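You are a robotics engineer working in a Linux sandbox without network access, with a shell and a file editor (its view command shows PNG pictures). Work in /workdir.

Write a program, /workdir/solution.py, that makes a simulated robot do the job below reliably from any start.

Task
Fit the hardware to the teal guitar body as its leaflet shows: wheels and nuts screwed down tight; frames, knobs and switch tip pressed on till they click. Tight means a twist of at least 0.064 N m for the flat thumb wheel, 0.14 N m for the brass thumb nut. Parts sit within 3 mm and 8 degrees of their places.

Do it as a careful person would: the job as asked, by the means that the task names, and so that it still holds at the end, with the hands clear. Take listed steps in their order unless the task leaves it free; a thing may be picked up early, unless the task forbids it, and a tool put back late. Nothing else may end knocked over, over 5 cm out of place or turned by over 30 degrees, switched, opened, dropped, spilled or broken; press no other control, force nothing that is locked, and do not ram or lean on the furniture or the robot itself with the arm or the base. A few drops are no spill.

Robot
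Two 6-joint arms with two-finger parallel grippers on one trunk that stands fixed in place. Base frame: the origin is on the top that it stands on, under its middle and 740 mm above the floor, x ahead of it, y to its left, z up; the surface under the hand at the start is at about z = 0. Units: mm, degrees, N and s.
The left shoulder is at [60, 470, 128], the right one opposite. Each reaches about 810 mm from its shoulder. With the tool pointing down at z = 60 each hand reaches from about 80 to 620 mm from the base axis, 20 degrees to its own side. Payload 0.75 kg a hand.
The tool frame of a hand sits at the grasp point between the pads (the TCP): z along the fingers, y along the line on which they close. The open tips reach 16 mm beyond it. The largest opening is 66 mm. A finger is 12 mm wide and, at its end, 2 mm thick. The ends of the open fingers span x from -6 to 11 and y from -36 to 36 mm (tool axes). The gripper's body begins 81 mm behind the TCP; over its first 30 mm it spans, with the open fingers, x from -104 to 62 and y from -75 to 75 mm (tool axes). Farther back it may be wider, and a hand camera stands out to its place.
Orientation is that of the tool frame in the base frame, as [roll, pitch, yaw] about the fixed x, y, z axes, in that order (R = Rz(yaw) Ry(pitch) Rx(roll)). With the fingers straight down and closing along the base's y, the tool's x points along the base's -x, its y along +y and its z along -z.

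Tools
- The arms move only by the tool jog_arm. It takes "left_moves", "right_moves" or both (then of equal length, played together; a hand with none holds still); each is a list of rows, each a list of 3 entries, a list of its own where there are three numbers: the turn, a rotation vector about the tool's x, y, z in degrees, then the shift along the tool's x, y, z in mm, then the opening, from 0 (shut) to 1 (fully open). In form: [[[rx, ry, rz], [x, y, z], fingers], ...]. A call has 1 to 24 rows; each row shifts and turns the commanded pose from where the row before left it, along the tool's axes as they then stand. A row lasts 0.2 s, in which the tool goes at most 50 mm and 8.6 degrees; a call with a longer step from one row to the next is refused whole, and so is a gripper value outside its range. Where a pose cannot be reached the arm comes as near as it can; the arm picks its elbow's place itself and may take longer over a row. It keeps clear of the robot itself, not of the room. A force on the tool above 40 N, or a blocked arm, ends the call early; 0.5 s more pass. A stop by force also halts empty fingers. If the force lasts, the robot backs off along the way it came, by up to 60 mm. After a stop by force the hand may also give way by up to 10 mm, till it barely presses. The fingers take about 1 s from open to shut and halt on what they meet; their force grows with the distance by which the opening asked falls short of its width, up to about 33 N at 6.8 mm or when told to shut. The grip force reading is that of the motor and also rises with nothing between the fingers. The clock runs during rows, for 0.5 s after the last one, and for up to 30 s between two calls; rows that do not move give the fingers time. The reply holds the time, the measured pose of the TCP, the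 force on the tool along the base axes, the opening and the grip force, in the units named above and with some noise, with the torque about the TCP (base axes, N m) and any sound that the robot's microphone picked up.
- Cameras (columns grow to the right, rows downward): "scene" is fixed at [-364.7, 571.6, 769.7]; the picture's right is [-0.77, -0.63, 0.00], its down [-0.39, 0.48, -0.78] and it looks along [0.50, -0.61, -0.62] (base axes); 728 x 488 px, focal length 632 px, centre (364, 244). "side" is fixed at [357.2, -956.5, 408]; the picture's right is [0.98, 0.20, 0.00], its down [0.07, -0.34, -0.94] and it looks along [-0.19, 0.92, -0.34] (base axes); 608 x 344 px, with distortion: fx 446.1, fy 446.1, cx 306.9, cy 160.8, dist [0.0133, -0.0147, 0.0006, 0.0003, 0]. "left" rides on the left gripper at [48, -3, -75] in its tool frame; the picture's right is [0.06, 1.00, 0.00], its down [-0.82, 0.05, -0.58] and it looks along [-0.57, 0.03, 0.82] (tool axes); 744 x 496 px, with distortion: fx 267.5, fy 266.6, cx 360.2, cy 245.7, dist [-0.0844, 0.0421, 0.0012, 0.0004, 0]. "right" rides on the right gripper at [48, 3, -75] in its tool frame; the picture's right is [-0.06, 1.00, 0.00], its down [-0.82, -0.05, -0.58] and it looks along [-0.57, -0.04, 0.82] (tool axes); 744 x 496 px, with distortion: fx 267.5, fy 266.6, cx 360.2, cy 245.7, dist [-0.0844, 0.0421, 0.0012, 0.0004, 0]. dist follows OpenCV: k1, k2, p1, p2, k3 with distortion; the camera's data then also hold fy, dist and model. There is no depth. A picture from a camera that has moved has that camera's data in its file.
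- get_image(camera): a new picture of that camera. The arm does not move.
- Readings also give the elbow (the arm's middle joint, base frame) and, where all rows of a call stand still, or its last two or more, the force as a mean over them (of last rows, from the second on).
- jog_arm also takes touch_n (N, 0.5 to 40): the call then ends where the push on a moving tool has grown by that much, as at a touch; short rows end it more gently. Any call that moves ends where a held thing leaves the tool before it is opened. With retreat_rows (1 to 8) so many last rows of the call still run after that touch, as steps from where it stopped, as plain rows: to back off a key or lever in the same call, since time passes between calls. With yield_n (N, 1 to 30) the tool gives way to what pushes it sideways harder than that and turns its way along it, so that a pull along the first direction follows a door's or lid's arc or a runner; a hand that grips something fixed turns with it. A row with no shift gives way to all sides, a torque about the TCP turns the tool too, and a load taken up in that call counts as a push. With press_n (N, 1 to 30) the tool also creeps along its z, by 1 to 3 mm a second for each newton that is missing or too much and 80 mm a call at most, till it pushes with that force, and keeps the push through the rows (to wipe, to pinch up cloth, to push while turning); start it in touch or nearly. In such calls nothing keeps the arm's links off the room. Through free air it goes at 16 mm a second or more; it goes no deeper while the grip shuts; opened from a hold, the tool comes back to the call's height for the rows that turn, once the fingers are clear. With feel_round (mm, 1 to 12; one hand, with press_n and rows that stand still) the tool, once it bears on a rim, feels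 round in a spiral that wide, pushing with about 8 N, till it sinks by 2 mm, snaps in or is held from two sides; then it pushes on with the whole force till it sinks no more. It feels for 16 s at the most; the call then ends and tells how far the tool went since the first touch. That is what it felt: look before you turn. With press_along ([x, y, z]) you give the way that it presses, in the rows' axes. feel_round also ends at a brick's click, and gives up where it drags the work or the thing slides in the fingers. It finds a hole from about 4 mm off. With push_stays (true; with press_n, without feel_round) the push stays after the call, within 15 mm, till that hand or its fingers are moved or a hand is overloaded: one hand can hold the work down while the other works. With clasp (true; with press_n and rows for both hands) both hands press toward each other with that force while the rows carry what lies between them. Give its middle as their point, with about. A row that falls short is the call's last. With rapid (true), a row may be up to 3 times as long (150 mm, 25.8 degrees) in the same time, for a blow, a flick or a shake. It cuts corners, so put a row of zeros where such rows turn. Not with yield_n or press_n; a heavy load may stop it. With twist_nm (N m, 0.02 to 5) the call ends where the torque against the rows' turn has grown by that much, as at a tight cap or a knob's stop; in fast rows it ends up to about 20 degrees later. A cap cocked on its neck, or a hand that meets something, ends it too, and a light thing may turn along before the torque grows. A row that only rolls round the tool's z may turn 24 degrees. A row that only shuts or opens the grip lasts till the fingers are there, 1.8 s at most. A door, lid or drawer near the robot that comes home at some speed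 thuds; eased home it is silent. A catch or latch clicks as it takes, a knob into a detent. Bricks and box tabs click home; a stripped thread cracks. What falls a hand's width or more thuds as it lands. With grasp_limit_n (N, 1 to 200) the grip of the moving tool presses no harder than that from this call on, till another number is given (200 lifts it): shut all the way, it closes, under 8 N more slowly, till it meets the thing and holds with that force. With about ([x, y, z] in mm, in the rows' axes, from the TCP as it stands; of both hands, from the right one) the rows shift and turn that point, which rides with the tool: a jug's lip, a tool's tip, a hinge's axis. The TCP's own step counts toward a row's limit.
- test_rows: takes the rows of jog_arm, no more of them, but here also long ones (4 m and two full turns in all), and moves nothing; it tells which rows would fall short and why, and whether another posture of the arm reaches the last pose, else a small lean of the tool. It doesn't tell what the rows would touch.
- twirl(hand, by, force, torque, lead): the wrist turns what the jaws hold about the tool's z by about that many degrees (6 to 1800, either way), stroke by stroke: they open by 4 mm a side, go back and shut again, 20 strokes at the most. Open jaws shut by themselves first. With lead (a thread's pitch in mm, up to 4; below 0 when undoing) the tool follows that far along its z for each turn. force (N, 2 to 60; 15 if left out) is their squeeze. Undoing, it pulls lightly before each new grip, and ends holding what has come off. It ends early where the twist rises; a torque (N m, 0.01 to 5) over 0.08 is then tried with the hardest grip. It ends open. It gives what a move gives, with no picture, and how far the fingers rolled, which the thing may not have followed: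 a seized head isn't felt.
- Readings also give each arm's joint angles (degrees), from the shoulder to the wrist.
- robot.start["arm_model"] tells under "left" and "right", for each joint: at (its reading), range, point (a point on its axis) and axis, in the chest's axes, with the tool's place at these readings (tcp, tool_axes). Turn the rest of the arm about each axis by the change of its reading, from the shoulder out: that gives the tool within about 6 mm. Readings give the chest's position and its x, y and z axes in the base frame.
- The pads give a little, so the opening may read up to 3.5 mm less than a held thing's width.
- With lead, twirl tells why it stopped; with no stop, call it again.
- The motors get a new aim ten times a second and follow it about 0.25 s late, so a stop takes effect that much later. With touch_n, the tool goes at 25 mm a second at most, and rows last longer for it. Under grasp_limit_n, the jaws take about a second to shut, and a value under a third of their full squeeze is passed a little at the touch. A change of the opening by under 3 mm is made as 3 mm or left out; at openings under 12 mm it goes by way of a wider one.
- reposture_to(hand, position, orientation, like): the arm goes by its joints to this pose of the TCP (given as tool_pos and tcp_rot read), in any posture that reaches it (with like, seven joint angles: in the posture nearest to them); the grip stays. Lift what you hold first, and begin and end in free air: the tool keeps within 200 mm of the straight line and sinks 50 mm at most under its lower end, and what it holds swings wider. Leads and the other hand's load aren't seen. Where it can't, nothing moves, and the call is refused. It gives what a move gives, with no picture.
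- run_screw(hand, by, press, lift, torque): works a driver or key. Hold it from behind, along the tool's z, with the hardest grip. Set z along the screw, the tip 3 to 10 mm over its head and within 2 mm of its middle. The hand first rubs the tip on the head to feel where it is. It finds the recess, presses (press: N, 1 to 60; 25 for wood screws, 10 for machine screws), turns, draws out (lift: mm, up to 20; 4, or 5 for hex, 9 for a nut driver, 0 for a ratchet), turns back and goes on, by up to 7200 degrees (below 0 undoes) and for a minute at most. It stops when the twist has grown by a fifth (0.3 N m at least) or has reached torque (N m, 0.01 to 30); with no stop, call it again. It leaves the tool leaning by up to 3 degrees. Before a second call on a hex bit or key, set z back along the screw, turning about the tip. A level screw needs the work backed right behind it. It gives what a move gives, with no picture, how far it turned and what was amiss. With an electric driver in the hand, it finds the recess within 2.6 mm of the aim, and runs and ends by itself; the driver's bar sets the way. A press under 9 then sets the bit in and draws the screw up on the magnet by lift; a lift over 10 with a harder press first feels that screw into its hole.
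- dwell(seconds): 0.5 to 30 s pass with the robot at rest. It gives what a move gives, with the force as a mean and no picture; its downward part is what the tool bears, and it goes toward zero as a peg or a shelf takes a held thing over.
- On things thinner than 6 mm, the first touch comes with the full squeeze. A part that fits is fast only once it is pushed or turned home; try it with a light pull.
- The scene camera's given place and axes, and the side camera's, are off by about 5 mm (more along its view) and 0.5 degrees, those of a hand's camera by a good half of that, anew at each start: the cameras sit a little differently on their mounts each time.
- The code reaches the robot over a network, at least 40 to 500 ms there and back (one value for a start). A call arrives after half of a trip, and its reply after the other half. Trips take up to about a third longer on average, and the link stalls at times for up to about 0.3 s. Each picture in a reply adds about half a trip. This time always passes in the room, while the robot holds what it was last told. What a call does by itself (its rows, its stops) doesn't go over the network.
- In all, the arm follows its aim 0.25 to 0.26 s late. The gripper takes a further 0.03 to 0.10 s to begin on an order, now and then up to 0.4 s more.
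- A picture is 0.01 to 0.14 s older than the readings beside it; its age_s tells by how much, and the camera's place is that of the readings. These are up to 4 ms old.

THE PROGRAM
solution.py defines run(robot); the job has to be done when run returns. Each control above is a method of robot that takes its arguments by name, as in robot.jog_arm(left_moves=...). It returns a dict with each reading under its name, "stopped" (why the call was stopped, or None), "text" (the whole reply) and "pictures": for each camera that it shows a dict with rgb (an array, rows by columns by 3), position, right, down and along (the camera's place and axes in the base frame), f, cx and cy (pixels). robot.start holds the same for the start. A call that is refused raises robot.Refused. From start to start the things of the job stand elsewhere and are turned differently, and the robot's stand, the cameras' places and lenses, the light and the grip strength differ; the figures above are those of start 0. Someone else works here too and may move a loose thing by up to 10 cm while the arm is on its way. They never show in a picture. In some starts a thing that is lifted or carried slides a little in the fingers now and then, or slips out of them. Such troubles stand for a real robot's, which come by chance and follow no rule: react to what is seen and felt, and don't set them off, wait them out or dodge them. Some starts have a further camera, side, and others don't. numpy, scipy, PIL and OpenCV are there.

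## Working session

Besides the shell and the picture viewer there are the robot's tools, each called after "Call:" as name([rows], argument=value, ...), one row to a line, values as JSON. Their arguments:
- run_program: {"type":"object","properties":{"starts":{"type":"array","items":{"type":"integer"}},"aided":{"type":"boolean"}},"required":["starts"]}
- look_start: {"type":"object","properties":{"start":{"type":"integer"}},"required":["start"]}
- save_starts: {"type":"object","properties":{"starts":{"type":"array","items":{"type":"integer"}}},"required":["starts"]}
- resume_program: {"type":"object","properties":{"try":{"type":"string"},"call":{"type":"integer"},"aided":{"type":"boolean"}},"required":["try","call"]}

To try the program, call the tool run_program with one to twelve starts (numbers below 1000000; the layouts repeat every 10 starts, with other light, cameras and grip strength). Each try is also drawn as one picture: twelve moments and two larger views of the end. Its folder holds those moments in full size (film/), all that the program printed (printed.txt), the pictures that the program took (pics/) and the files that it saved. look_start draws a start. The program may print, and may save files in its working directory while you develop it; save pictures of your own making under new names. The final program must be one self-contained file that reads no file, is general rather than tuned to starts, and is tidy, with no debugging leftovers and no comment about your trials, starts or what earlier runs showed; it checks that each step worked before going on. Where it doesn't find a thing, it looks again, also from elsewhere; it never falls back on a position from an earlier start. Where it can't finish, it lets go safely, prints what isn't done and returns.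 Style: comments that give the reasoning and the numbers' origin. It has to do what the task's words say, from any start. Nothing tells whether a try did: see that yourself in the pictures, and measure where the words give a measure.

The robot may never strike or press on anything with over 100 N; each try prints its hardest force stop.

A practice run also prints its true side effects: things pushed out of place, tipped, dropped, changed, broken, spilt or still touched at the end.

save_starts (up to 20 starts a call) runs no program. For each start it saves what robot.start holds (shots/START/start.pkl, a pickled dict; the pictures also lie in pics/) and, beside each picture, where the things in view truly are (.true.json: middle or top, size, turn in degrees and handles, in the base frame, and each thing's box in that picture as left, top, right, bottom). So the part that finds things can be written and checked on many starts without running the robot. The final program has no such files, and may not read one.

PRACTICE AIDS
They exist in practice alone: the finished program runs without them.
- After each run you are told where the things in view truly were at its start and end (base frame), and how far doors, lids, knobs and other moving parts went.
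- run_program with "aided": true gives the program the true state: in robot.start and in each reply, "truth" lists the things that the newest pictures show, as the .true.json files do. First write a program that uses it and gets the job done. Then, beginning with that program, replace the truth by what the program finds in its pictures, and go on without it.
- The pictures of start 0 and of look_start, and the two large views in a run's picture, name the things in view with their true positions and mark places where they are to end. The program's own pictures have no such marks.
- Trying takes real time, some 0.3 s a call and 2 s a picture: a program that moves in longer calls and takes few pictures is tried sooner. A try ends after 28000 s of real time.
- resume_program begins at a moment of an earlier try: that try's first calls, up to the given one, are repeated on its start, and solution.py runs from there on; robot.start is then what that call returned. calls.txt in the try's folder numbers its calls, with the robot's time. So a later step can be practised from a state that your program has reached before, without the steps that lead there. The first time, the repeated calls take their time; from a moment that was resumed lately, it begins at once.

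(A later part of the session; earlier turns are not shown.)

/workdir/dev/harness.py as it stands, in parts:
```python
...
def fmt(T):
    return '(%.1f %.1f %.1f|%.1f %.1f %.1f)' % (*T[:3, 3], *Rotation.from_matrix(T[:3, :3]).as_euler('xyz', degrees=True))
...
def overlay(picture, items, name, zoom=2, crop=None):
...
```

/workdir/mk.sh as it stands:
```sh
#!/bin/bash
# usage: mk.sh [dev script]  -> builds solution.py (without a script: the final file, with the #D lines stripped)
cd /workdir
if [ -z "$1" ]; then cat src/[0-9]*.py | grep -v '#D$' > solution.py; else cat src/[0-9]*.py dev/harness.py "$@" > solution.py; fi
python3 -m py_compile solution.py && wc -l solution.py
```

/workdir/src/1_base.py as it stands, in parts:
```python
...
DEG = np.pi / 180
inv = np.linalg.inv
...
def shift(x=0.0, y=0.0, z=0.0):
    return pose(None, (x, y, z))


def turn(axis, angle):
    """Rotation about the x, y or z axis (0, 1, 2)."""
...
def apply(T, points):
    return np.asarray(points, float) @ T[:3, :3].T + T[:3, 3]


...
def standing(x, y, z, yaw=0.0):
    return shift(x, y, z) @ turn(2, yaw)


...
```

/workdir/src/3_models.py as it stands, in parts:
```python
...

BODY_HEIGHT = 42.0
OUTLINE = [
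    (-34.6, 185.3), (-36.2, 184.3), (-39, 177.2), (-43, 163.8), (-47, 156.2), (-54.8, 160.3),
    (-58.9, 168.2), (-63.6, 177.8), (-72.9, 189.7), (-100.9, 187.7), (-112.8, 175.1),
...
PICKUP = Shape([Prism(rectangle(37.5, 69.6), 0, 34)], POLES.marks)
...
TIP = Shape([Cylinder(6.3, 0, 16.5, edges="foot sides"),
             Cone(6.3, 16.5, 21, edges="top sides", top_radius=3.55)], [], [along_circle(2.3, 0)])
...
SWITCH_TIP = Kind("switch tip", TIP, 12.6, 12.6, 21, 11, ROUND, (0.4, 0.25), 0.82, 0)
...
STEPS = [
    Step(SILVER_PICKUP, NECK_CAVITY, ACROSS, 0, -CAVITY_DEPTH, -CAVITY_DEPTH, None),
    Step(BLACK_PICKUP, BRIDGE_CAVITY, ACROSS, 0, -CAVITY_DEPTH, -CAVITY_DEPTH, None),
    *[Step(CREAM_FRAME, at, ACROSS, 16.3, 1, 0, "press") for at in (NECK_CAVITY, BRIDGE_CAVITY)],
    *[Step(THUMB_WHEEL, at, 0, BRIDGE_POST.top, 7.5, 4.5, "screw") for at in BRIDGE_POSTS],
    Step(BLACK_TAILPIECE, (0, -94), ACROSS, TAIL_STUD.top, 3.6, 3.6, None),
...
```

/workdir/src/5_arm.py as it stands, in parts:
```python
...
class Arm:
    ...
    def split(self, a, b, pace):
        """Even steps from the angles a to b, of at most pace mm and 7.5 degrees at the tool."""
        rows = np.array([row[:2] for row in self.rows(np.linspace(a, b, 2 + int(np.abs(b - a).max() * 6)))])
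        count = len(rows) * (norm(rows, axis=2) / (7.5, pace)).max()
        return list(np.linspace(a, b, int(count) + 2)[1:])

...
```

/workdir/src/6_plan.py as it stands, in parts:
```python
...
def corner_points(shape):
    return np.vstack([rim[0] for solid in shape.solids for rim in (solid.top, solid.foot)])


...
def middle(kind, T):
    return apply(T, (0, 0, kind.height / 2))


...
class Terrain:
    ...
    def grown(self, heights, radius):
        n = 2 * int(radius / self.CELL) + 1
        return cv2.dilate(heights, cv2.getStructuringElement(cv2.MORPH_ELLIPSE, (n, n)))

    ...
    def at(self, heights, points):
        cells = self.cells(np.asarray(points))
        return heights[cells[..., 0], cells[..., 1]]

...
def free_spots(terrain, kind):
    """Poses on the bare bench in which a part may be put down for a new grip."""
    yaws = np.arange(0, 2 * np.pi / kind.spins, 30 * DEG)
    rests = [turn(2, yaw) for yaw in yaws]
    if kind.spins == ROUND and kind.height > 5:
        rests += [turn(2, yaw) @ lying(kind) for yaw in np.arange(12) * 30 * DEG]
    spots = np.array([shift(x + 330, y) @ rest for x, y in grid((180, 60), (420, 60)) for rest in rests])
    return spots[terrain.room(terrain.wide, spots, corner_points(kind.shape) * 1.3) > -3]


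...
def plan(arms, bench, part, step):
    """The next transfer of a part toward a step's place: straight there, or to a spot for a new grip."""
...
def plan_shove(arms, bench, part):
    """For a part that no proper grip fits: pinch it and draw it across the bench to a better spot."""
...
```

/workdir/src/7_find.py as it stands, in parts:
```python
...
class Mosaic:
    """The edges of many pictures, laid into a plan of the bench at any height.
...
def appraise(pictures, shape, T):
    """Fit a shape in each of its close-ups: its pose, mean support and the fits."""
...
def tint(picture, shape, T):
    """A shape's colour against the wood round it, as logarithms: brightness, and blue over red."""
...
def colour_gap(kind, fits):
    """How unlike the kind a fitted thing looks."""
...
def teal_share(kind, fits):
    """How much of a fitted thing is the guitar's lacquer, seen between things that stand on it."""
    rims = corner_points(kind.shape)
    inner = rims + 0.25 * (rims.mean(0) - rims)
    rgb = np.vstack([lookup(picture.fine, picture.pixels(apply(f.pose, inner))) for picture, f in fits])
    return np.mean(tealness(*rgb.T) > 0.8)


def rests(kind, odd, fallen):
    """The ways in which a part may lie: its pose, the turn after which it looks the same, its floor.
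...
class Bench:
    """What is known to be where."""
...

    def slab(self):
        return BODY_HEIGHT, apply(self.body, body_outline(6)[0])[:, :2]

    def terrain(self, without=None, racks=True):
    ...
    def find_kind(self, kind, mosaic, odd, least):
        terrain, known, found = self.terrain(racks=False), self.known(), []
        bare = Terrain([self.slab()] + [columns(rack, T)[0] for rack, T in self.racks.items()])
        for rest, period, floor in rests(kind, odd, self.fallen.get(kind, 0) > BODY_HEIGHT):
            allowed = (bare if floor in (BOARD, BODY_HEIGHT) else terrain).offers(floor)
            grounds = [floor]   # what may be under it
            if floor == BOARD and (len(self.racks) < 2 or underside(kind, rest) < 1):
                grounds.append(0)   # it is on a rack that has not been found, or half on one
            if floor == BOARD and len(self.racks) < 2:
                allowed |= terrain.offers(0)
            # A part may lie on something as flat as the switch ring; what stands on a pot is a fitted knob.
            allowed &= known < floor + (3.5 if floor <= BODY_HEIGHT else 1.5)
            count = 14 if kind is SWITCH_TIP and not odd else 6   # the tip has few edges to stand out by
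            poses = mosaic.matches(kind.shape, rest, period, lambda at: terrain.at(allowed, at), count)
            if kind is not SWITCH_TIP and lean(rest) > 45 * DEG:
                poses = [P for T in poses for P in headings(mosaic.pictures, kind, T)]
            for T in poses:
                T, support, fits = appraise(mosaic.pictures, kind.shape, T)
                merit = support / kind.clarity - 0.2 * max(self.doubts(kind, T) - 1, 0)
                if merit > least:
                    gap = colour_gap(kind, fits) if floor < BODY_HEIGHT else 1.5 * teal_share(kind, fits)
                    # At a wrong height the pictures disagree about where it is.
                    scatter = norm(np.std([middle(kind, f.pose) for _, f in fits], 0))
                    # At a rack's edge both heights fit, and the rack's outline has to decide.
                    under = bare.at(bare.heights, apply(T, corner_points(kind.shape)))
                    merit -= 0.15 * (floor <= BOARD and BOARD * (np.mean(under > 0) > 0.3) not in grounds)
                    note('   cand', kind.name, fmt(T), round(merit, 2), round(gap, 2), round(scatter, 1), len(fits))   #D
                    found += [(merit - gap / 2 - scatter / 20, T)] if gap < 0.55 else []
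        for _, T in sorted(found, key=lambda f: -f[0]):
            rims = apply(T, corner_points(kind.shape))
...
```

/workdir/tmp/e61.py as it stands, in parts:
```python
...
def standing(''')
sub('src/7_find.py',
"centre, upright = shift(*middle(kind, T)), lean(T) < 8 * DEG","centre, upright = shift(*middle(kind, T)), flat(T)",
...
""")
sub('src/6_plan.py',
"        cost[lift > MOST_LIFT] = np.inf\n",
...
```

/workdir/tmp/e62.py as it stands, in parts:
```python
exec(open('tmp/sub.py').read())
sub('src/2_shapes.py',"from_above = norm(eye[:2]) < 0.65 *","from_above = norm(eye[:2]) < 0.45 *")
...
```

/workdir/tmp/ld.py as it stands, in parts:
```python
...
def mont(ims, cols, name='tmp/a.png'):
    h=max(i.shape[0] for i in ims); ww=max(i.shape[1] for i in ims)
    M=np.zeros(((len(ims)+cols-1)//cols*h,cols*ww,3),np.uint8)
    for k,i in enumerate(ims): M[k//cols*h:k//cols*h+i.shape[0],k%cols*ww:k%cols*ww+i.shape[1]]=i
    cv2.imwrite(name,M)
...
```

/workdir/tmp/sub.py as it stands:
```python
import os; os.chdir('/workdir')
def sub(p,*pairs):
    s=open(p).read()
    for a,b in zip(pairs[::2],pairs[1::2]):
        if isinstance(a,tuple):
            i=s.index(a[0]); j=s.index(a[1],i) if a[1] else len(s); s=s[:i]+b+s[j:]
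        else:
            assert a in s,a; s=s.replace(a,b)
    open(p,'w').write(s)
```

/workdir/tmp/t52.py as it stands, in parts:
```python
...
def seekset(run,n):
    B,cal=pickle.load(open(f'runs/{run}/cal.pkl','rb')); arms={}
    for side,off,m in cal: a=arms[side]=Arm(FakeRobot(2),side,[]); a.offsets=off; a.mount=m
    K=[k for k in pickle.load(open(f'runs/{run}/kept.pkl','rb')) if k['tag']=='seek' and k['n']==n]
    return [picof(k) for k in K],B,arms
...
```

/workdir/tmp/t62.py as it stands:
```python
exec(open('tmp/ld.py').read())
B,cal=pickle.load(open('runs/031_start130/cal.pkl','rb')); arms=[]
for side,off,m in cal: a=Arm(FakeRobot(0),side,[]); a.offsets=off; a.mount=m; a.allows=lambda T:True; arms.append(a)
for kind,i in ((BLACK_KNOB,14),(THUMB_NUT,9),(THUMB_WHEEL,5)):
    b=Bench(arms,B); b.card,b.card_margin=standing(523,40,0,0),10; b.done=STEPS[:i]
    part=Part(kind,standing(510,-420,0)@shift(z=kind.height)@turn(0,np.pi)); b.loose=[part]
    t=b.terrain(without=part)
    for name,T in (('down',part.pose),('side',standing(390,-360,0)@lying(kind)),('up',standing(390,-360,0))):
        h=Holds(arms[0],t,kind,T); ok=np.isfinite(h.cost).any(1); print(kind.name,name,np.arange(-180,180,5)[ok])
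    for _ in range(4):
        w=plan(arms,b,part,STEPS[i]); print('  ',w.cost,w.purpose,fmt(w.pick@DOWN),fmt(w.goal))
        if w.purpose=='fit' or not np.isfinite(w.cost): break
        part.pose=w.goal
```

```bash
cd /workdir && cat > tmp/e63.py <<'E'
exec(open('tmp/sub.py').read())
sub('src/6_plan.py',"corner_points(kind.shape) * 1.3) > -3]","corner_points(kind.shape) * 1.2) > -2.8]")
sub('src/7_find.py',
"""                    gap = colour_gap(kind, fits) if floor < BODY_HEIGHT else 1.5 * teal_share(kind, fits)
""","""                    # Colours are judged against the wood, so not on the guitar or on its mat.
                    on_wood = terrain.at(on_guitar, middle(kind, T)) == 0 or kind.shape is PICKUP
                    gap = colour_gap(kind, fits) if on_wood else 1.5 * teal_share(kind, fits)
""",
"""        for rest, period, floor in rests(kind, odd, self.fallen""","""        on_guitar = bare.grown((bare.heights == BODY_HEIGHT).astype(np.uint8), 20 * (kind in self.fallen))
        for rest, period, floor in rests(kind, odd, self.fallen""")
E
python3 tmp/raw.py 2>&1 | tail -3; cat tmp/raw.py
```

```text
    for n,name,k,r in log(sys.argv[1]):
                          ~~~~~~~~^^^
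IndexError: list index out of range
exec(open('tmp/ld.py').read())
rs=[[int(x) for x in (a.split('-')*2)[:2]] for a in sys.argv[2:]]
for n,name,k,r in log(sys.argv[1]):
    if name in('get_image','test_rows') or not any(a<=n<=b for a,b in rs): continue
    s='left' if 'left_moves' in k else 'right'; rows=k.get(s+'_moves',[])
    print(n,len(rows),np.sum([r_[1] for r_ in rows],0).round(1),np.sum([r_[0] for r_ in rows],0).round(1),{a:b for a,b in k.items() if 'moves' not in a},r[s+'_tool_pos'],r[s+'_tcp_rot'],r[s+'_width'],r[s+'_force'],'t',r['clock'])
```

View /workdir/runs/031_start134/film.png

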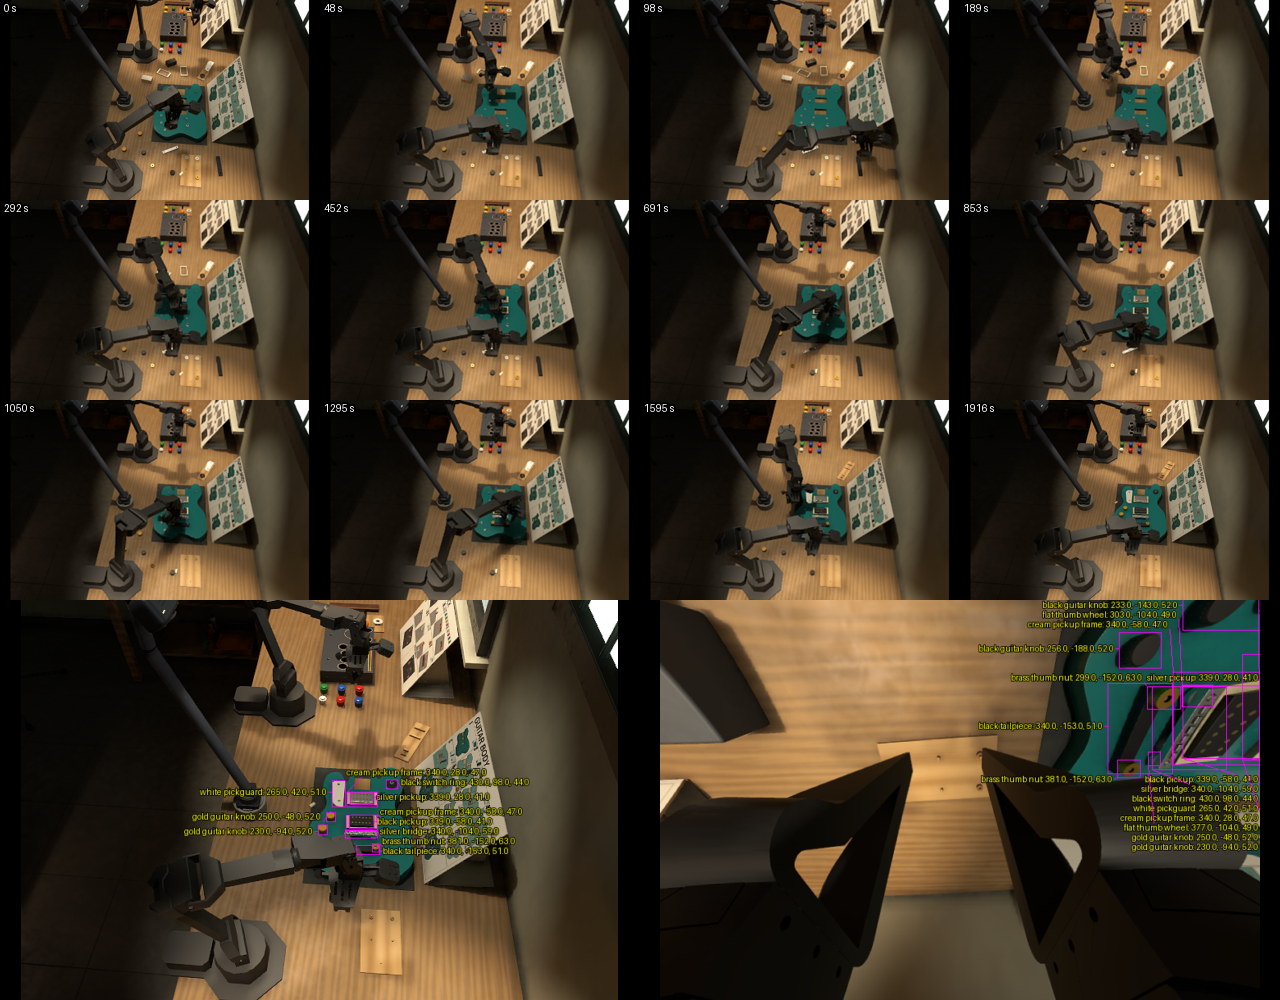

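```bash
cd /workdir && cat > tmp/e63.py <<'E'
exec(open('tmp/sub.py').read())
sub('src/6_plan.py',"corner_points(kind.shape) * 1.3) > -3]","corner_points(kind.shape) * 1.2) > -2.8]")
sub('src/3_models.py',"BODY_HEIGHT = 42.0\n","BODY_HEIGHT = 42.0\nMAT_MIDDLE, MAT_REACH = (0, 25), (175, 220)   # the dark mat under it, and half its size\n")
sub('src/7_find.py',
"""                    gap = colour_gap(kind, fits) if floor < BODY_HEIGHT else 1.5 * teal_share(kind, fits)
""","""                    # Colours are judged against the wood, which a part that fell on the mat is far from.
                    on_mat = np.all(np.abs(apply(inv(self.body), T[:3, 3])[:2] - MAT_MIDDLE) < MAT_REACH)
                    on_mat &= kind in self.fallen and merit > 0.72 or floor >= BODY_HEIGHT
                    gap = 1.5 * teal_share(kind, fits) if on_mat else colour_gap(kind, fits)
""")
sub('src/7_find.py',
"""                    on_mat = np.all(np.abs(apply(inv(self.body), T[:3, 3])[:2] - MAT_MIDDLE) < MAT_REACH)
                    on_mat &= kind in self.fallen and merit > 0.72 or floor >= BODY_HEIGHT
                    gap = 1.5 * teal_share(kind, fits) if on_mat else colour_gap(kind, fits)
""","""                    on_mat = kind in self.fallen and self.over_mat(middle(kind, T))
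                    gap = 1.5 * teal_share(kind, fits) if on_mat else colour_gap(kind, fits)
""",
"""    def slab(self):""","""    def over_mat(self, point):
        return np.all(np.abs(apply(inv(self.body), point)[:2] - MAT_MIDDLE) < MAT_REACH)

    def slab(self):""")
E
python3 tmp/e63.py && python3 tmp/t62.py | grep -v "down\|side\| up" && cat > tmp/t63.py <<'E'
exec(open('tmp/t52.py').read().split("if __name__")[0])
LOG=[]
def note(*a): LOG.append(' '.join(map(str,a)))
for run,n in (('031_start134',1230),('031_start134',1245),('031_start130',1404),('031_start130',1419),('030_start130',1525),('030_start130',1547)):
    P,B,arms=seekset(run,n); LOG.clear()
    b=Bench(list(arms.values()),B); b.done=STEPS[:12]; b.fallen[SWITCH_TIP]=100; m=Mosaic(P); t=time.time()
    for odd in (False,True):
        if not b.loose: b.find_kind(SWITCH_TIP,m,odd,0.68)
    print(run,n,[fmt(p.pose) for p in b.loose]); print('\n'.join(LOG))
    for a in arms.values(): a.allows=lambda T:True
    for p in b.loose:
        b.card,b.card_margin=standing(523,0,0,0),10
        w=plan(list(arms.values()),b,p,STEPS[12]); s=None if np.isfinite(w.cost) else plan_shove(list(arms.values()),b,p); print('   plan',w.cost,s and s.cost)
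E
python3 tmp/t63.py
```

```text
   21.473543 regrip (504.8 -425.2 19.0|-0.0 -50.0 45.0) (383.2 -356.1 12.6|90.0 0.0 60.0)
   10.7652855 regrip (398.5 -364.9 21.4|-0.0 40.0 -30.0) (510.0 -300.0 0.0|0.0 0.0 -30.0)
   0.01444295 fit (512.9 -299.2 19.7|0.0 -0.0 15.0) (250.5 -190.3 44.5|0.0 0.0 14.5)
   22.662548 regrip (515.1 -411.2 15.6|-0.0 40.0 60.0) (507.1 -425.1 9.5|-90.0 0.0 -30.0)
   11.442051 regrip (515.6 -410.2 18.8|-0.0 40.0 60.0) (510.0 -300.0 0.0|0.0 0.0 -30.0)
   0.46276668 fit (512.9 -299.2 19.2|0.0 -0.0 15.0) (374.8 -155.4 57.6|0.0 0.0 -45.5)
   28.13657 regrip (515.1 -411.2 14.4|-0.0 40.0 60.0) (508.5 -422.6 9.5|-90.0 0.0 -30.0)
   12.335301 regrip (515.8 -409.9 20.2|-0.0 40.0 60.0) (510.0 -300.0 0.0|0.0 0.0 -30.0)
   1.0850666 fit (512.9 -299.2 17.5|0.0 -0.0 15.0) (371.2 -107.4 46.5|0.0 0.0 -45.5)
031_start134 1230 ['(181.3 15.7 6.2|90.0 0.0 135.2)']
   cand switch tip (181.3 15.7 6.2|90.0 0.0 135.2) 0.99 0.0 0.7 3
   cand switch tip (180.2 13.9 12.2|90.0 -0.0 134.2) 0.75 0.0 0.8 3
   cand switch tip (37.2 -288.4 12.3|90.0 0.0 74.3) 0.69 5.65 1.5 2
   cand switch tip (57.4 -294.3 12.3|90.0 -0.0 -106.7) 0.69 5.69 1.2 2
   plan 14.606333 None
031_start134 1245 ['(181.6 15.0 6.2|90.0 -0.0 135.3)']
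   cand switch tip (-32.3 26.7 6.3|89.9 -0.0 178.9) 0.83 0.01 0.0 1
   cand switch tip (181.6 15.0 6.2|90.0 -0.0 135.3) 1.09 0.0 1.3 3
   cand switch tip (-28.0 24.9 12.3|89.9 0.0 177.9) 0.88 0.54 0.0 1
   cand switch tip (180.1 14.0 12.2|90.0 0.0 134.8) 0.92 0.0 1.8 3
   plan 14.6026325 None
031_start130 1404 ['(170.7 -160.0 6.3|90.0 -0.0 166.5)']
   cand switch tip (170.7 -160.0 6.3|90.0 -0.0 166.5) 0.69 0.0 0.7 3
   cand switch tip (171.5 -135.5 12.4|90.0 -0.0 0.3) 0.7 0.0 1.2 3
   cand switch tip (170.1 -154.3 12.2|90.0 -0.0 165.9) 0.7 0.0 1.1 3
   plan inf None
031_start130 1419 []
   cand switch tip (-84.5 23.4 6.2|90.0 0.0 93.5) 0.69 1.45 0.0 1
   cand switch tip (-47.1 -16.0 6.4|90.0 0.0 179.8) 0.73 0.65 2.7 2
   cand switch tip (-81.6 24.3 12.4|90.0 -0.0 91.9) 0.69 1.55 0.0 1
   cand switch tip (-41.8 5.7 12.3|89.9 0.0 1.5) 0.7 0.61 3.7 2
   cand switch tip (363.8 -117.0 48.2|90.0 -0.0 -80.2) 0.82 0.1 0.0 1
   cand switch tip (-73.0 24.6 0.0|0.0 0.0 0.1) 0.76 1.26 0.0 1
   cand switch tip (-67.6 25.0 6.0|0.0 0.0 0.0) 0.79 1.24 0.0 1
030_start130 1525 ['(180.4 -87.9 6.2|90.0 -0.0 -92.0)']
   cand switch tip (180.4 -87.9 6.2|90.0 -0.0 -92.0) 0.78 0.0 0.5 2
   cand switch tip (160.7 -88.6 6.3|90.0 0.0 102.6) 0.69 0.0 2.1 3
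   cand switch tip (159.8 -84.1 12.3|90.0 0.0 102.9) 0.73 0.0 2.8 3
   plan inf None
030_start130 1547 ['(161.6 -88.1 6.2|89.9 -0.0 90.4)']
   cand switch tip (182.0 -87.7 6.2|90.0 -0.0 -91.5) 0.69 0.0 0.8 4
   cand switch tip (161.6 -88.1 6.2|89.9 -0.0 90.4) 0.69 0.0 0.4 4
   cand switch tip (-38.8 72.2 12.1|90.0 0.0 -2.3) 0.72 1.02 0.0 1
   plan inf None
```

```bash
cd /workdir && cat > tmp/t64.py <<'E'
exec(open('tmp/t52.py').read().split("if __name__")[0])
ims=[]
for run,n,x,y,yaw in (('031_start134',1230,181.3,15.7,135.2),('031_start130',1404,170.7,-160,166.5),('031_start130',1419,363.8,-117,-80),('030_start130',1525,180.4,-87.9,-92),('030_start130',1547,161.6,-88,90.4)):
    P,B,arms=seekset(run,n); T=shift(x,y,48.2 if x>300 else 6.2)@turn(2,yaw*DEG)@turn(0,np.pi/2)
    f=appraise(P,TIP,T)[2]
    for p,ff in (f*2)[:2]: ims.append(cv2.resize(overlay(p,[(TIP,ff.pose)],'',3),(250,250)))
    print([np.round(tint(p,TIP,ff.pose),2) for p,ff in f])
mont(ims[0::2]+ims[1::2],5)
E
python3 tmp/t64.py
```

```text
[array([ 1.07, -0.25], dtype=float32), array([ 1.25, -0.24], dtype=float32), array([ 1.04, -0.24], dtype=float32)]
[array([0.06, 0.21], dtype=float32), array([-0.23,  0.08], dtype=float32), array([-0.41,  0.2 ], dtype=float32)]
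[array([ 0.69, -1.52], dtype=float32)]
[array([-0.28, -0.41], dtype=float32), array([0.52, 0.2 ], dtype=float32)]
[array([0.23, 0.05], dtype=float32), array([0.21, 0.09], dtype=float32), array([ 0.44, -0.01], dtype=float32), array([-0.24, -0.24], dtype=float32)]
```

View /workdir/tmp/a.png

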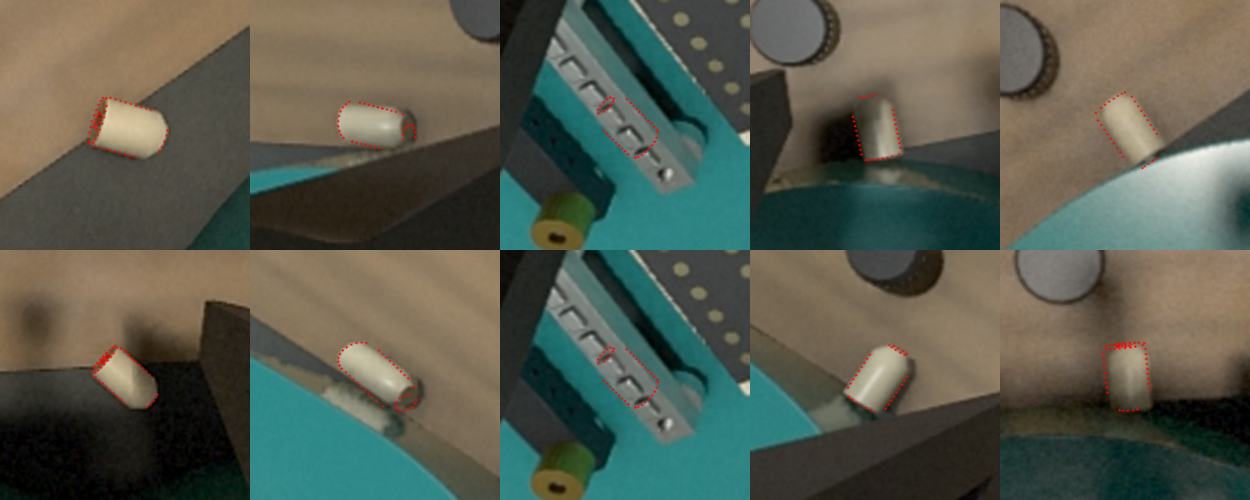

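```bash
cd /workdir && cat dev/all.py && python3 tmp/t16.py 1 | cut -c1-170 && ./mk.sh dev/all.py
```

```text
def main(robot):
    job = Job(robot)
    try: job.run()
    finally:
        if job.bench: pickle.dump((job.bench.body, [(a.side, a.offsets, a.mount) for a in job.arms]), open('cal.pkl', 'wb'))
run = dev(main)
2501 solution.pymultiprocessing.pool.RemoteTraceback: 
"""
Traceback (most recent call last):
  File "/workdir/tmp/t16.py", line 9, in one
    way,part=min(((plan(arms,b,p,step),p) for p in b.loose if p.kind is step.kind),key=lambda o:o[0].cost)
             ~~~^^^^^^^^^^^^^^^^^^^^^^^^^^^^^^^^^^^^^^^^^^^^^^^^^^^^^^^^^^^^^^^^^^^^^^^^^^^^^^^^^^^^^^^^^^
ValueError: min() iterable argument is empty
"""

The above exception was the direct cause of the following exception:

Traceback (most recent call last):
  File "/workdir/tmp/t16.py", line 25, in <module>
    print('\n'.join(Pool(2).map(one,[(r,i) for r in SCANS for i in range(int(sys.argv[1]))],1)))
                    ~~~~~~~~~~~^^^^^^^^^^^^^^^^^^^^^^^^^^^^^^^^^^^^^^^^^^^^^^^^^^^^^^^^^^^^^^^
ValueError: min() iterable argument is empty
```

Call:
run_program(starts=[140,141,142,143,144,145,146,147], aided=false)

```text
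start 140: the program ran to its end; ended at 2086 s after 1610 calls; force stops 0; side effects: none; picture: runs/032_start140/film.png
truly, at the start (base frame, mm): silver pickup middle [85.0, 195.0, 17.0], turned 68.0 degrees; black pickup middle [299.0, 230.0, 17.0], turned -29.0 degrees; silver bridge middle [535.0, -346.0, 7.0], turned 93.0 degrees; black tailpiece middle [76.0, -309.0, 6.0], turned -106.0 degrees; black switch ring middle [432.0, 236.0, 16.0], turned -91.0 degrees; white pickguard middle [432.0, 341.0, 16.0], turned -91.0 degrees; cream pickup frame middle [195.0, 278.0, 5.0], turned -61.0 degrees; cream pickup frame middle [315.0, 327.0, 5.0], turned -68.0 degrees; flat thumb wheel middle [363.0, -299.0, 15.0], turned -94.0 degrees; brass thumb nut middle [266.0, -422.0, 6.0], turned -98.0 degrees; flat thumb wheel middle [418.0, -302.0, 15.0], turned -94.0 degrees; brass thumb nut middle [332.0, -426.0, 12.0], turned 137.0 degrees; gold guitar knob middle [191.0, -454.0, 8.0], turned -104.0 degrees; gold guitar knob middle [245.0, -258.0, 8.0], turned -179.0 degrees; black guitar knob middle [138.0, -103.0, 8.0], turned 57.0 degrees; black guitar knob middle [520.0, -270.0, 8.0], turned 73.0 degrees
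truly, at the end (base frame, mm): silver pickup middle [339.0, 28.0, 41.0], turned -90.0 degrees; black pickup middle [339.0, -59.0, 41.0], turned 91.0 degrees; silver bridge middle [339.0, -105.0, 59.0], turned 89.0 degrees; black tailpiece middle [339.0, -153.0, 51.0], turned -91.0 degrees; black switch ring middle [430.0, 97.0, 44.0], turned -46.0 degrees; white pickguard middle [264.0, 42.0, 51.0], turned -91.0 degrees; cream pickup frame middle [339.0, -59.0, 47.0], turned 91.0 degrees; cream pickup frame middle [339.0, 27.0, 47.0], turned -90.0 degrees; flat thumb wheel middle [376.0, -105.0, 49.0], turned -60.0 degrees; brass thumb nut middle [380.0, -153.0, 63.0], turned -11.0 degrees; flat thumb wheel middle [302.0, -104.0, 49.0], turned -62.0 degrees; brass thumb nut middle [298.0, -152.0, 63.0], turned 148.0 degrees; gold guitar knob middle [229.0, -94.0, 52.0], turned -4.0 degrees; gold guitar knob middle [249.0, -48.0, 52.0], turned -179.0 degrees; black guitar knob middle [256.0, -188.0, 52.0], turned 132.0 degrees; black guitar knob middle [232.0, -143.0, 52.0], turned 118.0 degrees

start 141: the program ran to its end; ended at 1646 s after 1140 calls; force stops 0; side effects: none; picture: runs/032_start141/film.png
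truly, at the start (base frame, mm): silver pickup middle [317.0, 229.0, 17.0], turned -28.0 degrees; black pickup middle [203.0, 268.0, 17.0], turned -9.0 degrees; silver bridge middle [135.0, -20.0, 7.0], turned 168.0 degrees; black tailpiece middle [255.0, -274.0, 6.0], turned -74.0 degrees; black switch ring middle [450.0, 240.0, 16.0], turned -90.0 degrees; white pickguard middle [448.0, 345.0, 16.0], turned -90.0 degrees; cream pickup frame middle [558.0, 315.0, 5.0], turned 170.0 degrees; cream pickup frame middle [293.0, 336.0, 5.0], turned -142.0 degrees; flat thumb wheel middle [355.0, -311.0, 15.0], turned -92.0 degrees; brass thumb nut middle [544.0, -246.0, 6.0], turned -36.0 degrees; flat thumb wheel middle [410.0, -313.0, 15.0], turned -92.0 degrees; brass thumb nut middle [72.0, -254.0, 6.0], turned 99.0 degrees; gold guitar knob middle [604.0, -350.0, 8.0], turned -155.0 degrees; gold guitar knob middle [47.0, -192.0, 8.0], turned -124.0 degrees; black guitar knob middle [133.0, -267.0, 8.0], turned -155.0 degrees; black guitar knob middle [521.0, -364.0, 8.0], turned -93.0 degrees
truly, at the end (base frame, mm): silver pickup middle [339.0, 28.0, 41.0], turned 90.0 degrees; black pickup middle [339.0, -58.0, 41.0], turned -90.0 degrees; silver bridge middle [338.0, -105.0, 59.0], turned -90.0 degrees; black tailpiece middle [338.0, -153.0, 51.0], turned 90.0 degrees; black switch ring middle [430.0, 98.0, 44.0], turned -45.0 degrees; white pickguard middle [264.0, 42.0, 51.0], turned -91.0 degrees; cream pickup frame middle [339.0, -58.0, 47.0], turned -90.0 degrees; cream pickup frame middle [339.0, 28.0, 47.0], turned -90.0 degrees; flat thumb wheel middle [376.0, -104.0, 49.0], turned -67.0 degrees; brass thumb nut middle [380.0, -152.0, 63.0],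 turned 86.0 degrees; flat thumb wheel middle [302.0, -104.0, 49.0], turned -66.0 degrees; brass thumb nut middle [298.0, -152.0, 63.0], turned 135.0 degrees; gold guitar knob middle [249.0, -48.0, 52.0], turned 40.0 degrees; gold guitar knob middle [229.0, -94.0, 52.0], turned -47.0 degrees; black guitar knob middle [256.0, -188.0, 52.0], turned 175.0 degrees; black guitar knob middle [232.0, -143.0, 52.0], turned -33.0 degrees

start 142: the program ran to its end; ended at 768 s after 777 calls; force stops 0; side effects: none; picture: runs/032_start142/film.png
truly, at the start (base frame, mm): silver pickup middle [120.0, 267.0, 17.0], turned -97.0 degrees; black pickup middle [390.0, 264.0, 17.0], turned 2.0 degrees; silver bridge middle [71.0, -316.0, 7.0], turned -71.0 degrees; black tailpiece middle [250.0, -329.0, 6.0], turned -86.0 degrees; black switch ring middle [496.0, 251.0, 16.0], turned -88.0 degrees; white pickguard middle [489.0, 356.0, 16.0], turned -88.0 degrees; cream pickup frame middle [109.0, -3.0, 5.0], turned -113.0 degrees; cream pickup frame middle [276.0, 237.0, 5.0], turned -67.0 degrees; flat thumb wheel middle [365.0, -305.0, 15.0], turned -90.0 degrees; brass thumb nut middle [328.0, -373.0, 6.0], turned 16.0 degrees; flat thumb wheel middle [420.0, -305.0, 15.0], turned -90.0 degrees; brass thumb nut middle [180.0, -263.0, 6.0], turned -74.0 degrees; gold guitar knob middle [521.0, -454.0, 8.0], turned 127.0 degrees; gold guitar knob middle [136.0, -186.0, 8.0], turned -154.0 degrees; black guitar knob middle [545.0, -348.0, 8.0], turned 35.0 degrees; black guitar knob middle [183.0, -383.0, 8.0], turned 148.0 degrees
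truly, at the end (base frame, mm): silver pickup middle [341.0, 28.0, 41.0], turned -90.0 degrees; black pickup middle [303.0, 241.0, 17.0], turned 127.0 degrees; silver bridge middle [71.0, -316.0, 7.0], turned -71.0 degrees; black tailpiece middle [250.0, -329.0, 6.0], turned -86.0 degrees; black switch ring middle [496.0, 251.0, 16.0], turned -88.0 degrees; white pickguard middle [489.0, 356.0, 16.0], turned -88.0 degrees; cream pickup frame middle [109.0, -3.0, 5.0], turned -113.0 degrees; cream pickup frame middle [225.0, 281.0, 5.0], turned -41.0 degrees; flat thumb wheel middle [365.0, -305.0, 15.0], turned -90.0 degrees; brass thumb nut middle [328.0, -373.0, 6.0], turned 16.0 degrees; flat thumb wheel middle [420.0, -305.0, 15.0], turned -90.0 degrees; brass thumb nut middle [180.0, -263.0, 6.0], turned -74.0 degrees; gold guitar knob middle [521.0, -454.0, 8.0], turned 127.0 degrees; gold guitar knob middle [136.0, -186.0, 8.0], turned -154.0 degrees; black guitar knob middle [545.0, -348.0, 8.0], turned 35.0 degrees; black guitar knob middle [183.0, -383.0, 8.0], turned 148.0 degrees
Stopped at the black pickup: it is nowhere to be seen.
Not fitted: black pickup, pickup frame, pickup frame, thumb wheel, thumb wheel, tailpiece, bridge, thumb nut, thumb nut, switch ring, pickguard, switch tip, black knob, black knob, gold knob, gold knob

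start 143: the program ran to its end; ended at 1453 s after 1055 calls; force stops 0; side effects: none; picture: runs/032_start143/film.png
truly, at the start (base frame, mm): silver pickup middle [136.0, 221.0, 17.0], turned -84.0 degrees; black pickup middle [259.0, 302.0, 17.0], turned -7.0 degrees; silver bridge middle [537.0, -322.0, 7.0], turned -69.0 degrees; black tailpiece middle [242.0, -353.0, 6.0], turned -96.0 degrees; black switch ring middle [434.0, 235.0, 16.0], turned -93.0 degrees; white pickguard middle [438.0, 340.0, 16.0], turned -93.0 degrees; cream pickup frame middle [345.0, 242.0, 5.0], turned -91.0 degrees; cream pickup frame middle [566.0, 279.0, 5.0], turned 84.0 degrees; flat thumb wheel middle [365.0, -305.0, 15.0], turned -90.0 degrees; brass thumb nut middle [283.0, -399.0, 6.0], turned 103.0 degrees; flat thumb wheel middle [420.0, -305.0, 15.0], turned -90.0 degrees; brass thumb nut middle [231.0, -453.0, 6.0], turned 74.0 degrees; gold guitar knob middle [133.0, -142.0, 8.0], turned 61.0 degrees; gold guitar knob middle [291.0, -302.0, 8.0], turned -88.0 degrees; black guitar knob middle [9.0, -281.0, 8.0], turned -73.0 degrees; black guitar knob middle [36.0, -175.0, 8.0], turned -143.0 degrees
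truly, at the end (base frame, mm): silver pickup middle [340.0, 28.0, 41.0], turned -90.0 degrees; black pickup middle [339.0, -58.0, 41.0], turned -90.0 degrees; silver bridge middle [339.0, -104.0, 59.0], turned -91.0 degrees; black tailpiece middle [340.0, -153.0, 51.0], turned -90.0 degrees; black switch ring middle [430.0, 98.0, 44.0], turned -50.0 degrees; white pickguard middle [264.0, 42.0, 51.0], turned -90.0 degrees; cream pickup frame middle [340.0, -58.0, 47.0], turned 90.0 degrees; cream pickup frame middle [340.0, 28.0, 47.0], turned 89.0 degrees; flat thumb wheel middle [377.0, -104.0, 49.0], turned -65.0 degrees; brass thumb nut middle [299.0, -152.0, 63.0], turned 83.0 degrees; flat thumb wheel middle [303.0, -104.0, 49.0], turned -52.0 degrees; brass thumb nut middle [381.0, -152.0, 63.0], turned 97.0 degrees; gold guitar knob middle [230.0, -94.0, 52.0], turned 135.0 degrees; gold guitar knob middle [250.0, -48.0, 52.0], turned -12.0 degrees; black guitar knob middle [256.0, -188.0, 52.0], turned -10.0 degrees; black guitar knob middle [233.0, -143.0, 52.0], turned -80.0 degrees

start 144: the program ran to its end; ended at 1406 s after 977 calls; force stops 0; side effects: none; picture: runs/032_start144/film.png
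truly, at the start (base frame, mm): silver pickup middle [112.0, 203.0, 17.0], turned 78.0 degrees; black pickup middle [263.0, 373.0, 17.0], turned -59.0 degrees; silver bridge middle [294.0, -290.0, 7.0], turned -63.0 degrees; black tailpiece middle [552.0, -360.0, 6.0], turned 5.0 degrees; black switch ring middle [479.0, 267.0, 16.0], turned -116.0 degrees; white pickguard middle [524.0, 362.0, 16.0], turned -116.0 degrees; cream pickup frame middle [354.0, 309.0, 5.0], turned 6.0 degrees; cream pickup frame middle [218.0, 280.0, 5.0], turned 65.0 degrees; flat thumb wheel middle [381.0, -333.0, 15.0], turned -91.0 degrees; brass thumb nut middle [206.0, -387.0, 6.0], turned 111.0 degrees; flat thumb wheel middle [436.0, -333.0, 15.0], turned -91.0 degrees; brass thumb nut middle [437.0, -433.0, 12.0], turned 139.0 degrees; gold guitar knob middle [118.0, -204.0, 8.0], turned 89.0 degrees; gold guitar knob middle [45.0, -307.0, 8.0], turned 28.0 degrees; black guitar knob middle [312.0, -416.0, 8.0], turned 13.0 degrees; black guitar knob middle [152.0, -317.0, 8.0], turned 23.0 degrees
truly, at the end (base frame, mm): silver pickup middle [340.0, 28.0, 41.0], turned -90.0 degrees; black pickup middle [339.0, -58.0, 41.0], turned 91.0 degrees; silver bridge middle [339.0, -103.0, 59.0], turned -90.0 degrees; black tailpiece middle [340.0, -153.0, 51.0], turned 90.0 degrees; black switch ring middle [430.0, 98.0, 44.0], turned 139.0 degrees; white pickguard middle [264.0, 43.0, 51.0], turned -91.0 degrees; cream pickup frame middle [340.0, -58.0, 47.0], turned -88.0 degrees; cream pickup frame middle [340.0, 28.0, 47.0], turned 89.0 degrees; flat thumb wheel middle [377.0, -104.0, 49.0], turned -68.0 degrees; brass thumb nut middle [381.0, -152.0, 63.0], turned 106.0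 degrees; flat thumb wheel middle [303.0, -104.0, 49.0], turned -53.0 degrees; brass thumb nut middle [299.0, -152.0, 63.0], turned 106.0 degrees; gold guitar knob middle [250.0, -48.0, 52.0], turned 164.0 degrees; gold guitar knob middle [230.0, -94.0, 52.0], turned 88.0 degrees; black guitar knob middle [233.0, -143.0, 52.0], turned 102.0 degrees; black guitar knob middle [257.0, -188.0, 52.0], turned 9.0 degrees

start 145: the program ran to its end; ended at 1804 s after 1183 calls; force stops 1, the hardest at 46 N; side effects: none; picture: runs/032_start145/film.png
truly, at the start (base frame, mm): silver pickup middle [330.0, 239.0, 17.0], turned -125.0 degrees; black pickup middle [316.0, 393.0, 17.0], turned -52.0 degrees; silver bridge middle [131.0, -138.0, 7.0], turned 157.0 degrees; black tailpiece middle [515.0, -398.0, 6.0], turned 144.0 degrees; black switch ring middle [438.0, 228.0, 16.0], turned -88.0 degrees; white pickguard middle [433.0, 333.0, 16.0], turned -88.0 degrees; cream pickup frame middle [585.0, 360.0, 5.0], turned -134.0 degrees; cream pickup frame middle [147.0, 273.0, 5.0], turned 6.0 degrees; flat thumb wheel middle [365.0, -305.0, 15.0], turned -90.0 degrees; brass thumb nut middle [333.0, -441.0, 10.0], turned 66.0 degrees; flat thumb wheel middle [420.0, -305.0, 15.0], turned -90.0 degrees; brass thumb nut middle [523.0, -179.0, 6.0], turned -91.0 degrees; gold guitar knob middle [221.0, -373.0, 8.0], turned 99.0 degrees; gold guitar knob middle [154.0, -292.0, 8.0], turned 107.0 degrees; black guitar knob middle [213.0, -268.0, 8.0], turned -172.0 degrees; black guitar knob middle [261.0, -317.0, 8.0], turned 140.0 degrees
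truly, at the end (base frame, mm): silver pickup middle [340.0, 28.0, 41.0], turned -91.0 degrees; black pickup middle [338.0, -58.0, 41.0], turned 91.0 degrees; silver bridge middle [339.0, -104.0, 59.0], turned 90.0 degrees; black tailpiece middle [338.0, -153.0, 51.0], turned 90.0 degrees; black switch ring middle [430.0, 96.0, 44.0], turned -44.0 degrees; white pickguard middle [264.0, 42.0, 51.0], turned -91.0 degrees; cream pickup frame middle [339.0, -59.0, 47.0], turned -88.0 degrees; cream pickup frame middle [339.0, 27.0, 47.0], turned 88.0 degrees; flat thumb wheel middle [375.0, -105.0, 49.0], turned -67.0 degrees; brass thumb nut middle [297.0, -153.0, 63.0], turned 95.0 degrees; flat thumb wheel middle [301.0, -105.0, 49.0], turned -55.0 degrees; brass thumb nut middle [379.0, -153.0, 63.0], turned 4.0 degrees; gold guitar knob middle [228.0, -94.0, 52.0], turned 129.0 degrees; gold guitar knob middle [249.0, -48.0, 52.0], turned 107.0 degrees; black guitar knob middle [231.0, -143.0, 52.0], turned -143.0 degrees; black guitar knob middle [255.0, -188.0, 52.0], turned 176.0 degrees

start 146: the program ran to its end; ended at 1469 s after 1078 calls; force stops 0; side effects: none; picture: runs/032_start146/film.png
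truly, at the start (base frame, mm): silver pickup middle [227.0, 370.0, 17.0], turned 91.0 degrees; black pickup middle [566.0, 330.0, 17.0], turned 13.0 degrees; silver bridge middle [89.0, -123.0, 7.0], turned 156.0 degrees; black tailpiece middle [322.0, -268.0, 6.0], turned -101.0 degrees; black switch ring middle [367.0, 238.0, 16.0], turned -116.0 degrees; white pickguard middle [411.0, 333.0, 16.0], turned -116.0 degrees; cream pickup frame middle [113.0, 111.0, 5.0], turned -130.0 degrees; cream pickup frame middle [69.0, 235.0, 5.0], turned -50.0 degrees; flat thumb wheel middle [362.0, -347.0, 15.0], turned -82.0 degrees; brass thumb nut middle [516.0, -291.0, 6.0], turned -20.0 degrees; flat thumb wheel middle [416.0, -339.0, 15.0], turned -82.0 degrees; brass thumb nut middle [557.0, -419.0, 6.0], turned -85.0 degrees; gold guitar knob middle [155.0, -223.0, 8.0], turned -96.0 degrees; gold guitar knob middle [285.0, -445.0, 8.0], turned -165.0 degrees; black guitar knob middle [27.0, -316.0, 8.0], turned 139.0 degrees; black guitar knob middle [267.0, -354.0, 8.0], turned -40.0 degrees
truly, at the end (base frame, mm): silver pickup middle [339.0, 27.0, 41.0], turned 91.0 degrees; black pickup middle [339.0, -58.0, 41.0], turned 90.0 degrees; silver bridge middle [338.0, -105.0, 59.0], turned 90.0 degrees; black tailpiece middle [338.0, -153.0, 51.0], turned -90.0 degrees; black switch ring middle [430.0, 96.0, 44.0], turned -40.0 degrees; white pickguard middle [264.0, 42.0, 51.0], turned -91.0 degrees; cream pickup frame middle [339.0, -59.0, 47.0], turned -90.0 degrees; cream pickup frame middle [339.0, 27.0, 47.0], turned 92.0 degrees; flat thumb wheel middle [376.0, -105.0, 49.0], turned -68.0 degrees; brass thumb nut middle [379.0, -153.0, 63.0], turned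 113.0 degrees; flat thumb wheel middle [302.0, -105.0, 49.0], turned -39.0 degrees; brass thumb nut middle [297.0, -153.0, 63.0], turned -46.0 degrees; gold guitar knob middle [249.0, -48.0, 52.0], turned -94.0 degrees; gold guitar knob middle [229.0, -94.0, 52.0], turned -105.0 degrees; black guitar knob middle [255.0, -188.0, 52.0], turned 167.0 degrees; black guitar knob middle [231.0, -143.0, 52.0], turned 19.0 degrees

start 147: the program ran to its end; ended at 1713 s after 1097 calls; force stops 0; side effects: none; picture: runs/032_start147/film.png
truly, at the start (base frame, mm): silver pickup middle [244.0, 285.0, 17.0], turned -107.0 degrees; black pickup middle [29.0, 142.0, 17.0], turned -146.0 degrees; silver bridge middle [254.0, -284.0, 7.0], turned -100.0 degrees; black tailpiece middle [256.0, -332.0, 6.0], turned -89.0 degrees; black switch ring middle [453.0, 262.0, 16.0], turned -96.0 degrees; white pickguard middle [463.0, 366.0, 16.0], turned -96.0 degrees; cream pickup frame middle [352.0, 229.0, 5.0], turned -86.0 degrees; cream pickup frame middle [336.0, 323.0, 5.0], turned -174.0 degrees; flat thumb wheel middle [377.0, -333.0, 15.0], turned -80.0 degrees; brass thumb nut middle [72.0, -223.0, 6.0], turned 127.0 degrees; flat thumb wheel middle [432.0, -324.0, 15.0], turned -80.0 degrees; brass thumb nut middle [423.0, -446.0, 12.0], turned -120.0 degrees; gold guitar knob middle [546.0, -351.0, 8.0], turned -14.0 degrees; gold guitar knob middle [268.0, -444.0, 8.0], turned -33.0 degrees; black guitar knob middle [151.0, -120.0, 8.0], turned 11.0 degrees; black guitar knob middle [189.0, -380.0, 8.0], turned -100.0 degrees
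truly, at the end (base frame, mm): silver pickup middle [340.0, 26.0, 41.0], turned -90.0 degrees; black pickup middle [339.0, -59.0, 41.0], turned 90.0 degrees; silver bridge middle [338.0, -106.0, 59.0], turned -90.0 degrees; black tailpiece middle [338.0, -154.0, 51.0], turned -91.0 degrees; black switch ring middle [430.0, 97.0, 44.0], turned -51.0 degrees; white pickguard middle [264.0, 42.0, 51.0], turned -91.0 degrees; cream pickup frame middle [340.0, 27.0, 47.0], turned -90.0 degrees; cream pickup frame middle [339.0, -59.0, 47.0], turned 90.0 degrees; flat thumb wheel middle [376.0, -105.0, 49.0], turned -67.0 degrees; brass thumb nut middle [379.0, -153.0, 63.0], turned 175.0 degrees; flat thumb wheel middle [302.0, -105.0, 49.0], turned -55.0 degrees; brass thumb nut middle [297.0, -153.0, 63.0], turned -68.0 degrees; gold guitar knob middle [249.0, -48.0, 52.0], turned 76.0 degrees; gold guitar knob middle [229.0, -94.0, 52.0], turned 28.0 degrees; black guitar knob middle [231.0, -143.0, 52.0], turned -86.0 degrees; black guitar knob middle [255.0, -188.0, 52.0], turned -84.0 degrees
```

```bash
cd /workdir; awk '/===== 1 /{p=1} p' runs/032_start142/notes.txt | grep -v " rack " | cut -c1-190 | head -60; grep -h "TROUBLE" runs/032_start14[013-7]/notes.txt | cut -c1-150
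```

```text
[167] ===== 1 black pickup  
[168] plan black pickup left 2.1 (390.5 263.8 -0.4|0.1 -0.0 2.3) tool (390.7 256.7 37.0|0.0 20.1 -87.7) fit 
[170] spot (-0.59 0.16 0.55|-0.58 0.02 0.15) z -0.3 1.15 272 
[173] spot (-0.00 -0.54 -0.23|-0.33 -0.04 -0.09) z -0.7 1.14 272 
[177] at grip [-0.18 -0.53  0.28]
[178] shut 37.2 [-0.3  -0.43 -0.22]
[179]   <  row 5: the held thing left the tool [cmd=meas]
[179] TROUBLE stopped in row 5 (left hand): the held thing left the tool
[183] ===== 1 black pickup  
[198]    cand black pickup (389.9 264.7 -0.4|0.1 0.3 3.8) 1.06 0.0 0.4 4
[198] seek black pickup ['(389.9 264.7 -0.4|0.1 0.3 3.8)'] 
[199] plan black pickup left 2.1 (389.9 264.7 -0.4|0.1 0.3 3.8) tool (390.5 257.7 37.0|-0.3 20.1 -86.3) fit 
[201] spot (-0.05 -0.10 0.61|-0.55 0.06 0.00) z -0.3 1.18 272 
[204] spot (-0.10 0.20 -0.12|-0.26 -0.04 0.06) z -0.6 1.15 272 
[208] at grip [-0.34 -0.86 -0.43]
[209] shut 37.2 [-0.43 -0.66 -0.83]
[211]   <  row 9: the held thing left the tool [cmd=meas]
[211] TROUBLE stopped in row 9 (left hand): the held thing left the tool
[215] ===== 1 black pickup  
[230] seek black pickup [] 
[245] seek black pickup [] 
[342]    gone pickup frame (276.8 236.1 -0.2|-0.1 -0.1 113.3) 0.1
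[342]    cand pickup frame (225.3 280.6 -0.0|-0.1 -0.1 139.0) 1.06 0.08 0.3 4
[342]    cand pickup frame (109.8 -4.3 -0.6|0.1 -0.3 67.6) 1.13 0.04 0.3 4
[342]    cand pickup frame (101.3 -0.8 -0.6|0.1 -0.3 67.6) 0.89 0.04 0.2 4
[342]    cand pickup frame (227.1 282.7 0.0|-0.1 -0.1 139.0) 0.96 0.04 4.5 4
[342]    cand pickup frame (219.3 273.8 -0.1|0.0 -0.1 138.9) 0.81 0.02 0.3 4
[342]    cand pickup frame (118.2 -7.8 -0.5|-0.1 -0.2 67.6) 0.89 0.04 0.3 4
[342] seek black pickup [] 
[422]    cand black pickup (115.3 -11.5 0.6|0.3 -0.5 67.7) 0.63 1.0 0.0 1
[422] seek black pickup [] 
[422] TROUBLE it is nowhere to be seen
[424] ===== 1 black pickup  
[519] seek black pickup [] 
[599]    cand black pickup (115.4 -11.3 0.5|0.3 -0.7 67.7) 0.62 1.0 0.0 1
[599] seek black pickup [] 
[599] TROUBLE it is nowhere to be seen
[601] ===== 1 black pickup  
[696] seek black pickup [] 
[776]    cand black pickup (115.0 -11.4 0.5|0.3 -0.6 67.7) 0.62 1.0 0.0 1
[776] seek black pickup [] 
[776] TROUBLE it is nowhere to be seen
[777] real 593 cpu 131
[716] TROUBLE stopped in row 4 (right hand): the held thing left the tool
[756] TROUBLE it did not go onto its place
[767] TROUBLE it did not go onto its place
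[784] TROUBLE it did not go onto its place
[798] TROUBLE the grip does not suit the place
[872] TROUBLE it did not go onto its place
[883] TROUBLE it did not go onto its place
[898] TROUBLE it did not go onto its place
[912] TROUBLE the grip does not suit the place
[995] TROUBLE it has not caught its thread
[1008] TROUBLE it did not go onto its place
[1019] TROUBLE it did not go onto its place
[1033] TROUBLE the grip does not suit the place
[908] TROUBLE stopped in row 3 (right hand): the force on the tool passed its limit at 46 N (the readings are from after the stop)
[924] TROUBLE the grip does not suit the place
[178] TROUBLE the arm cannot get there
```

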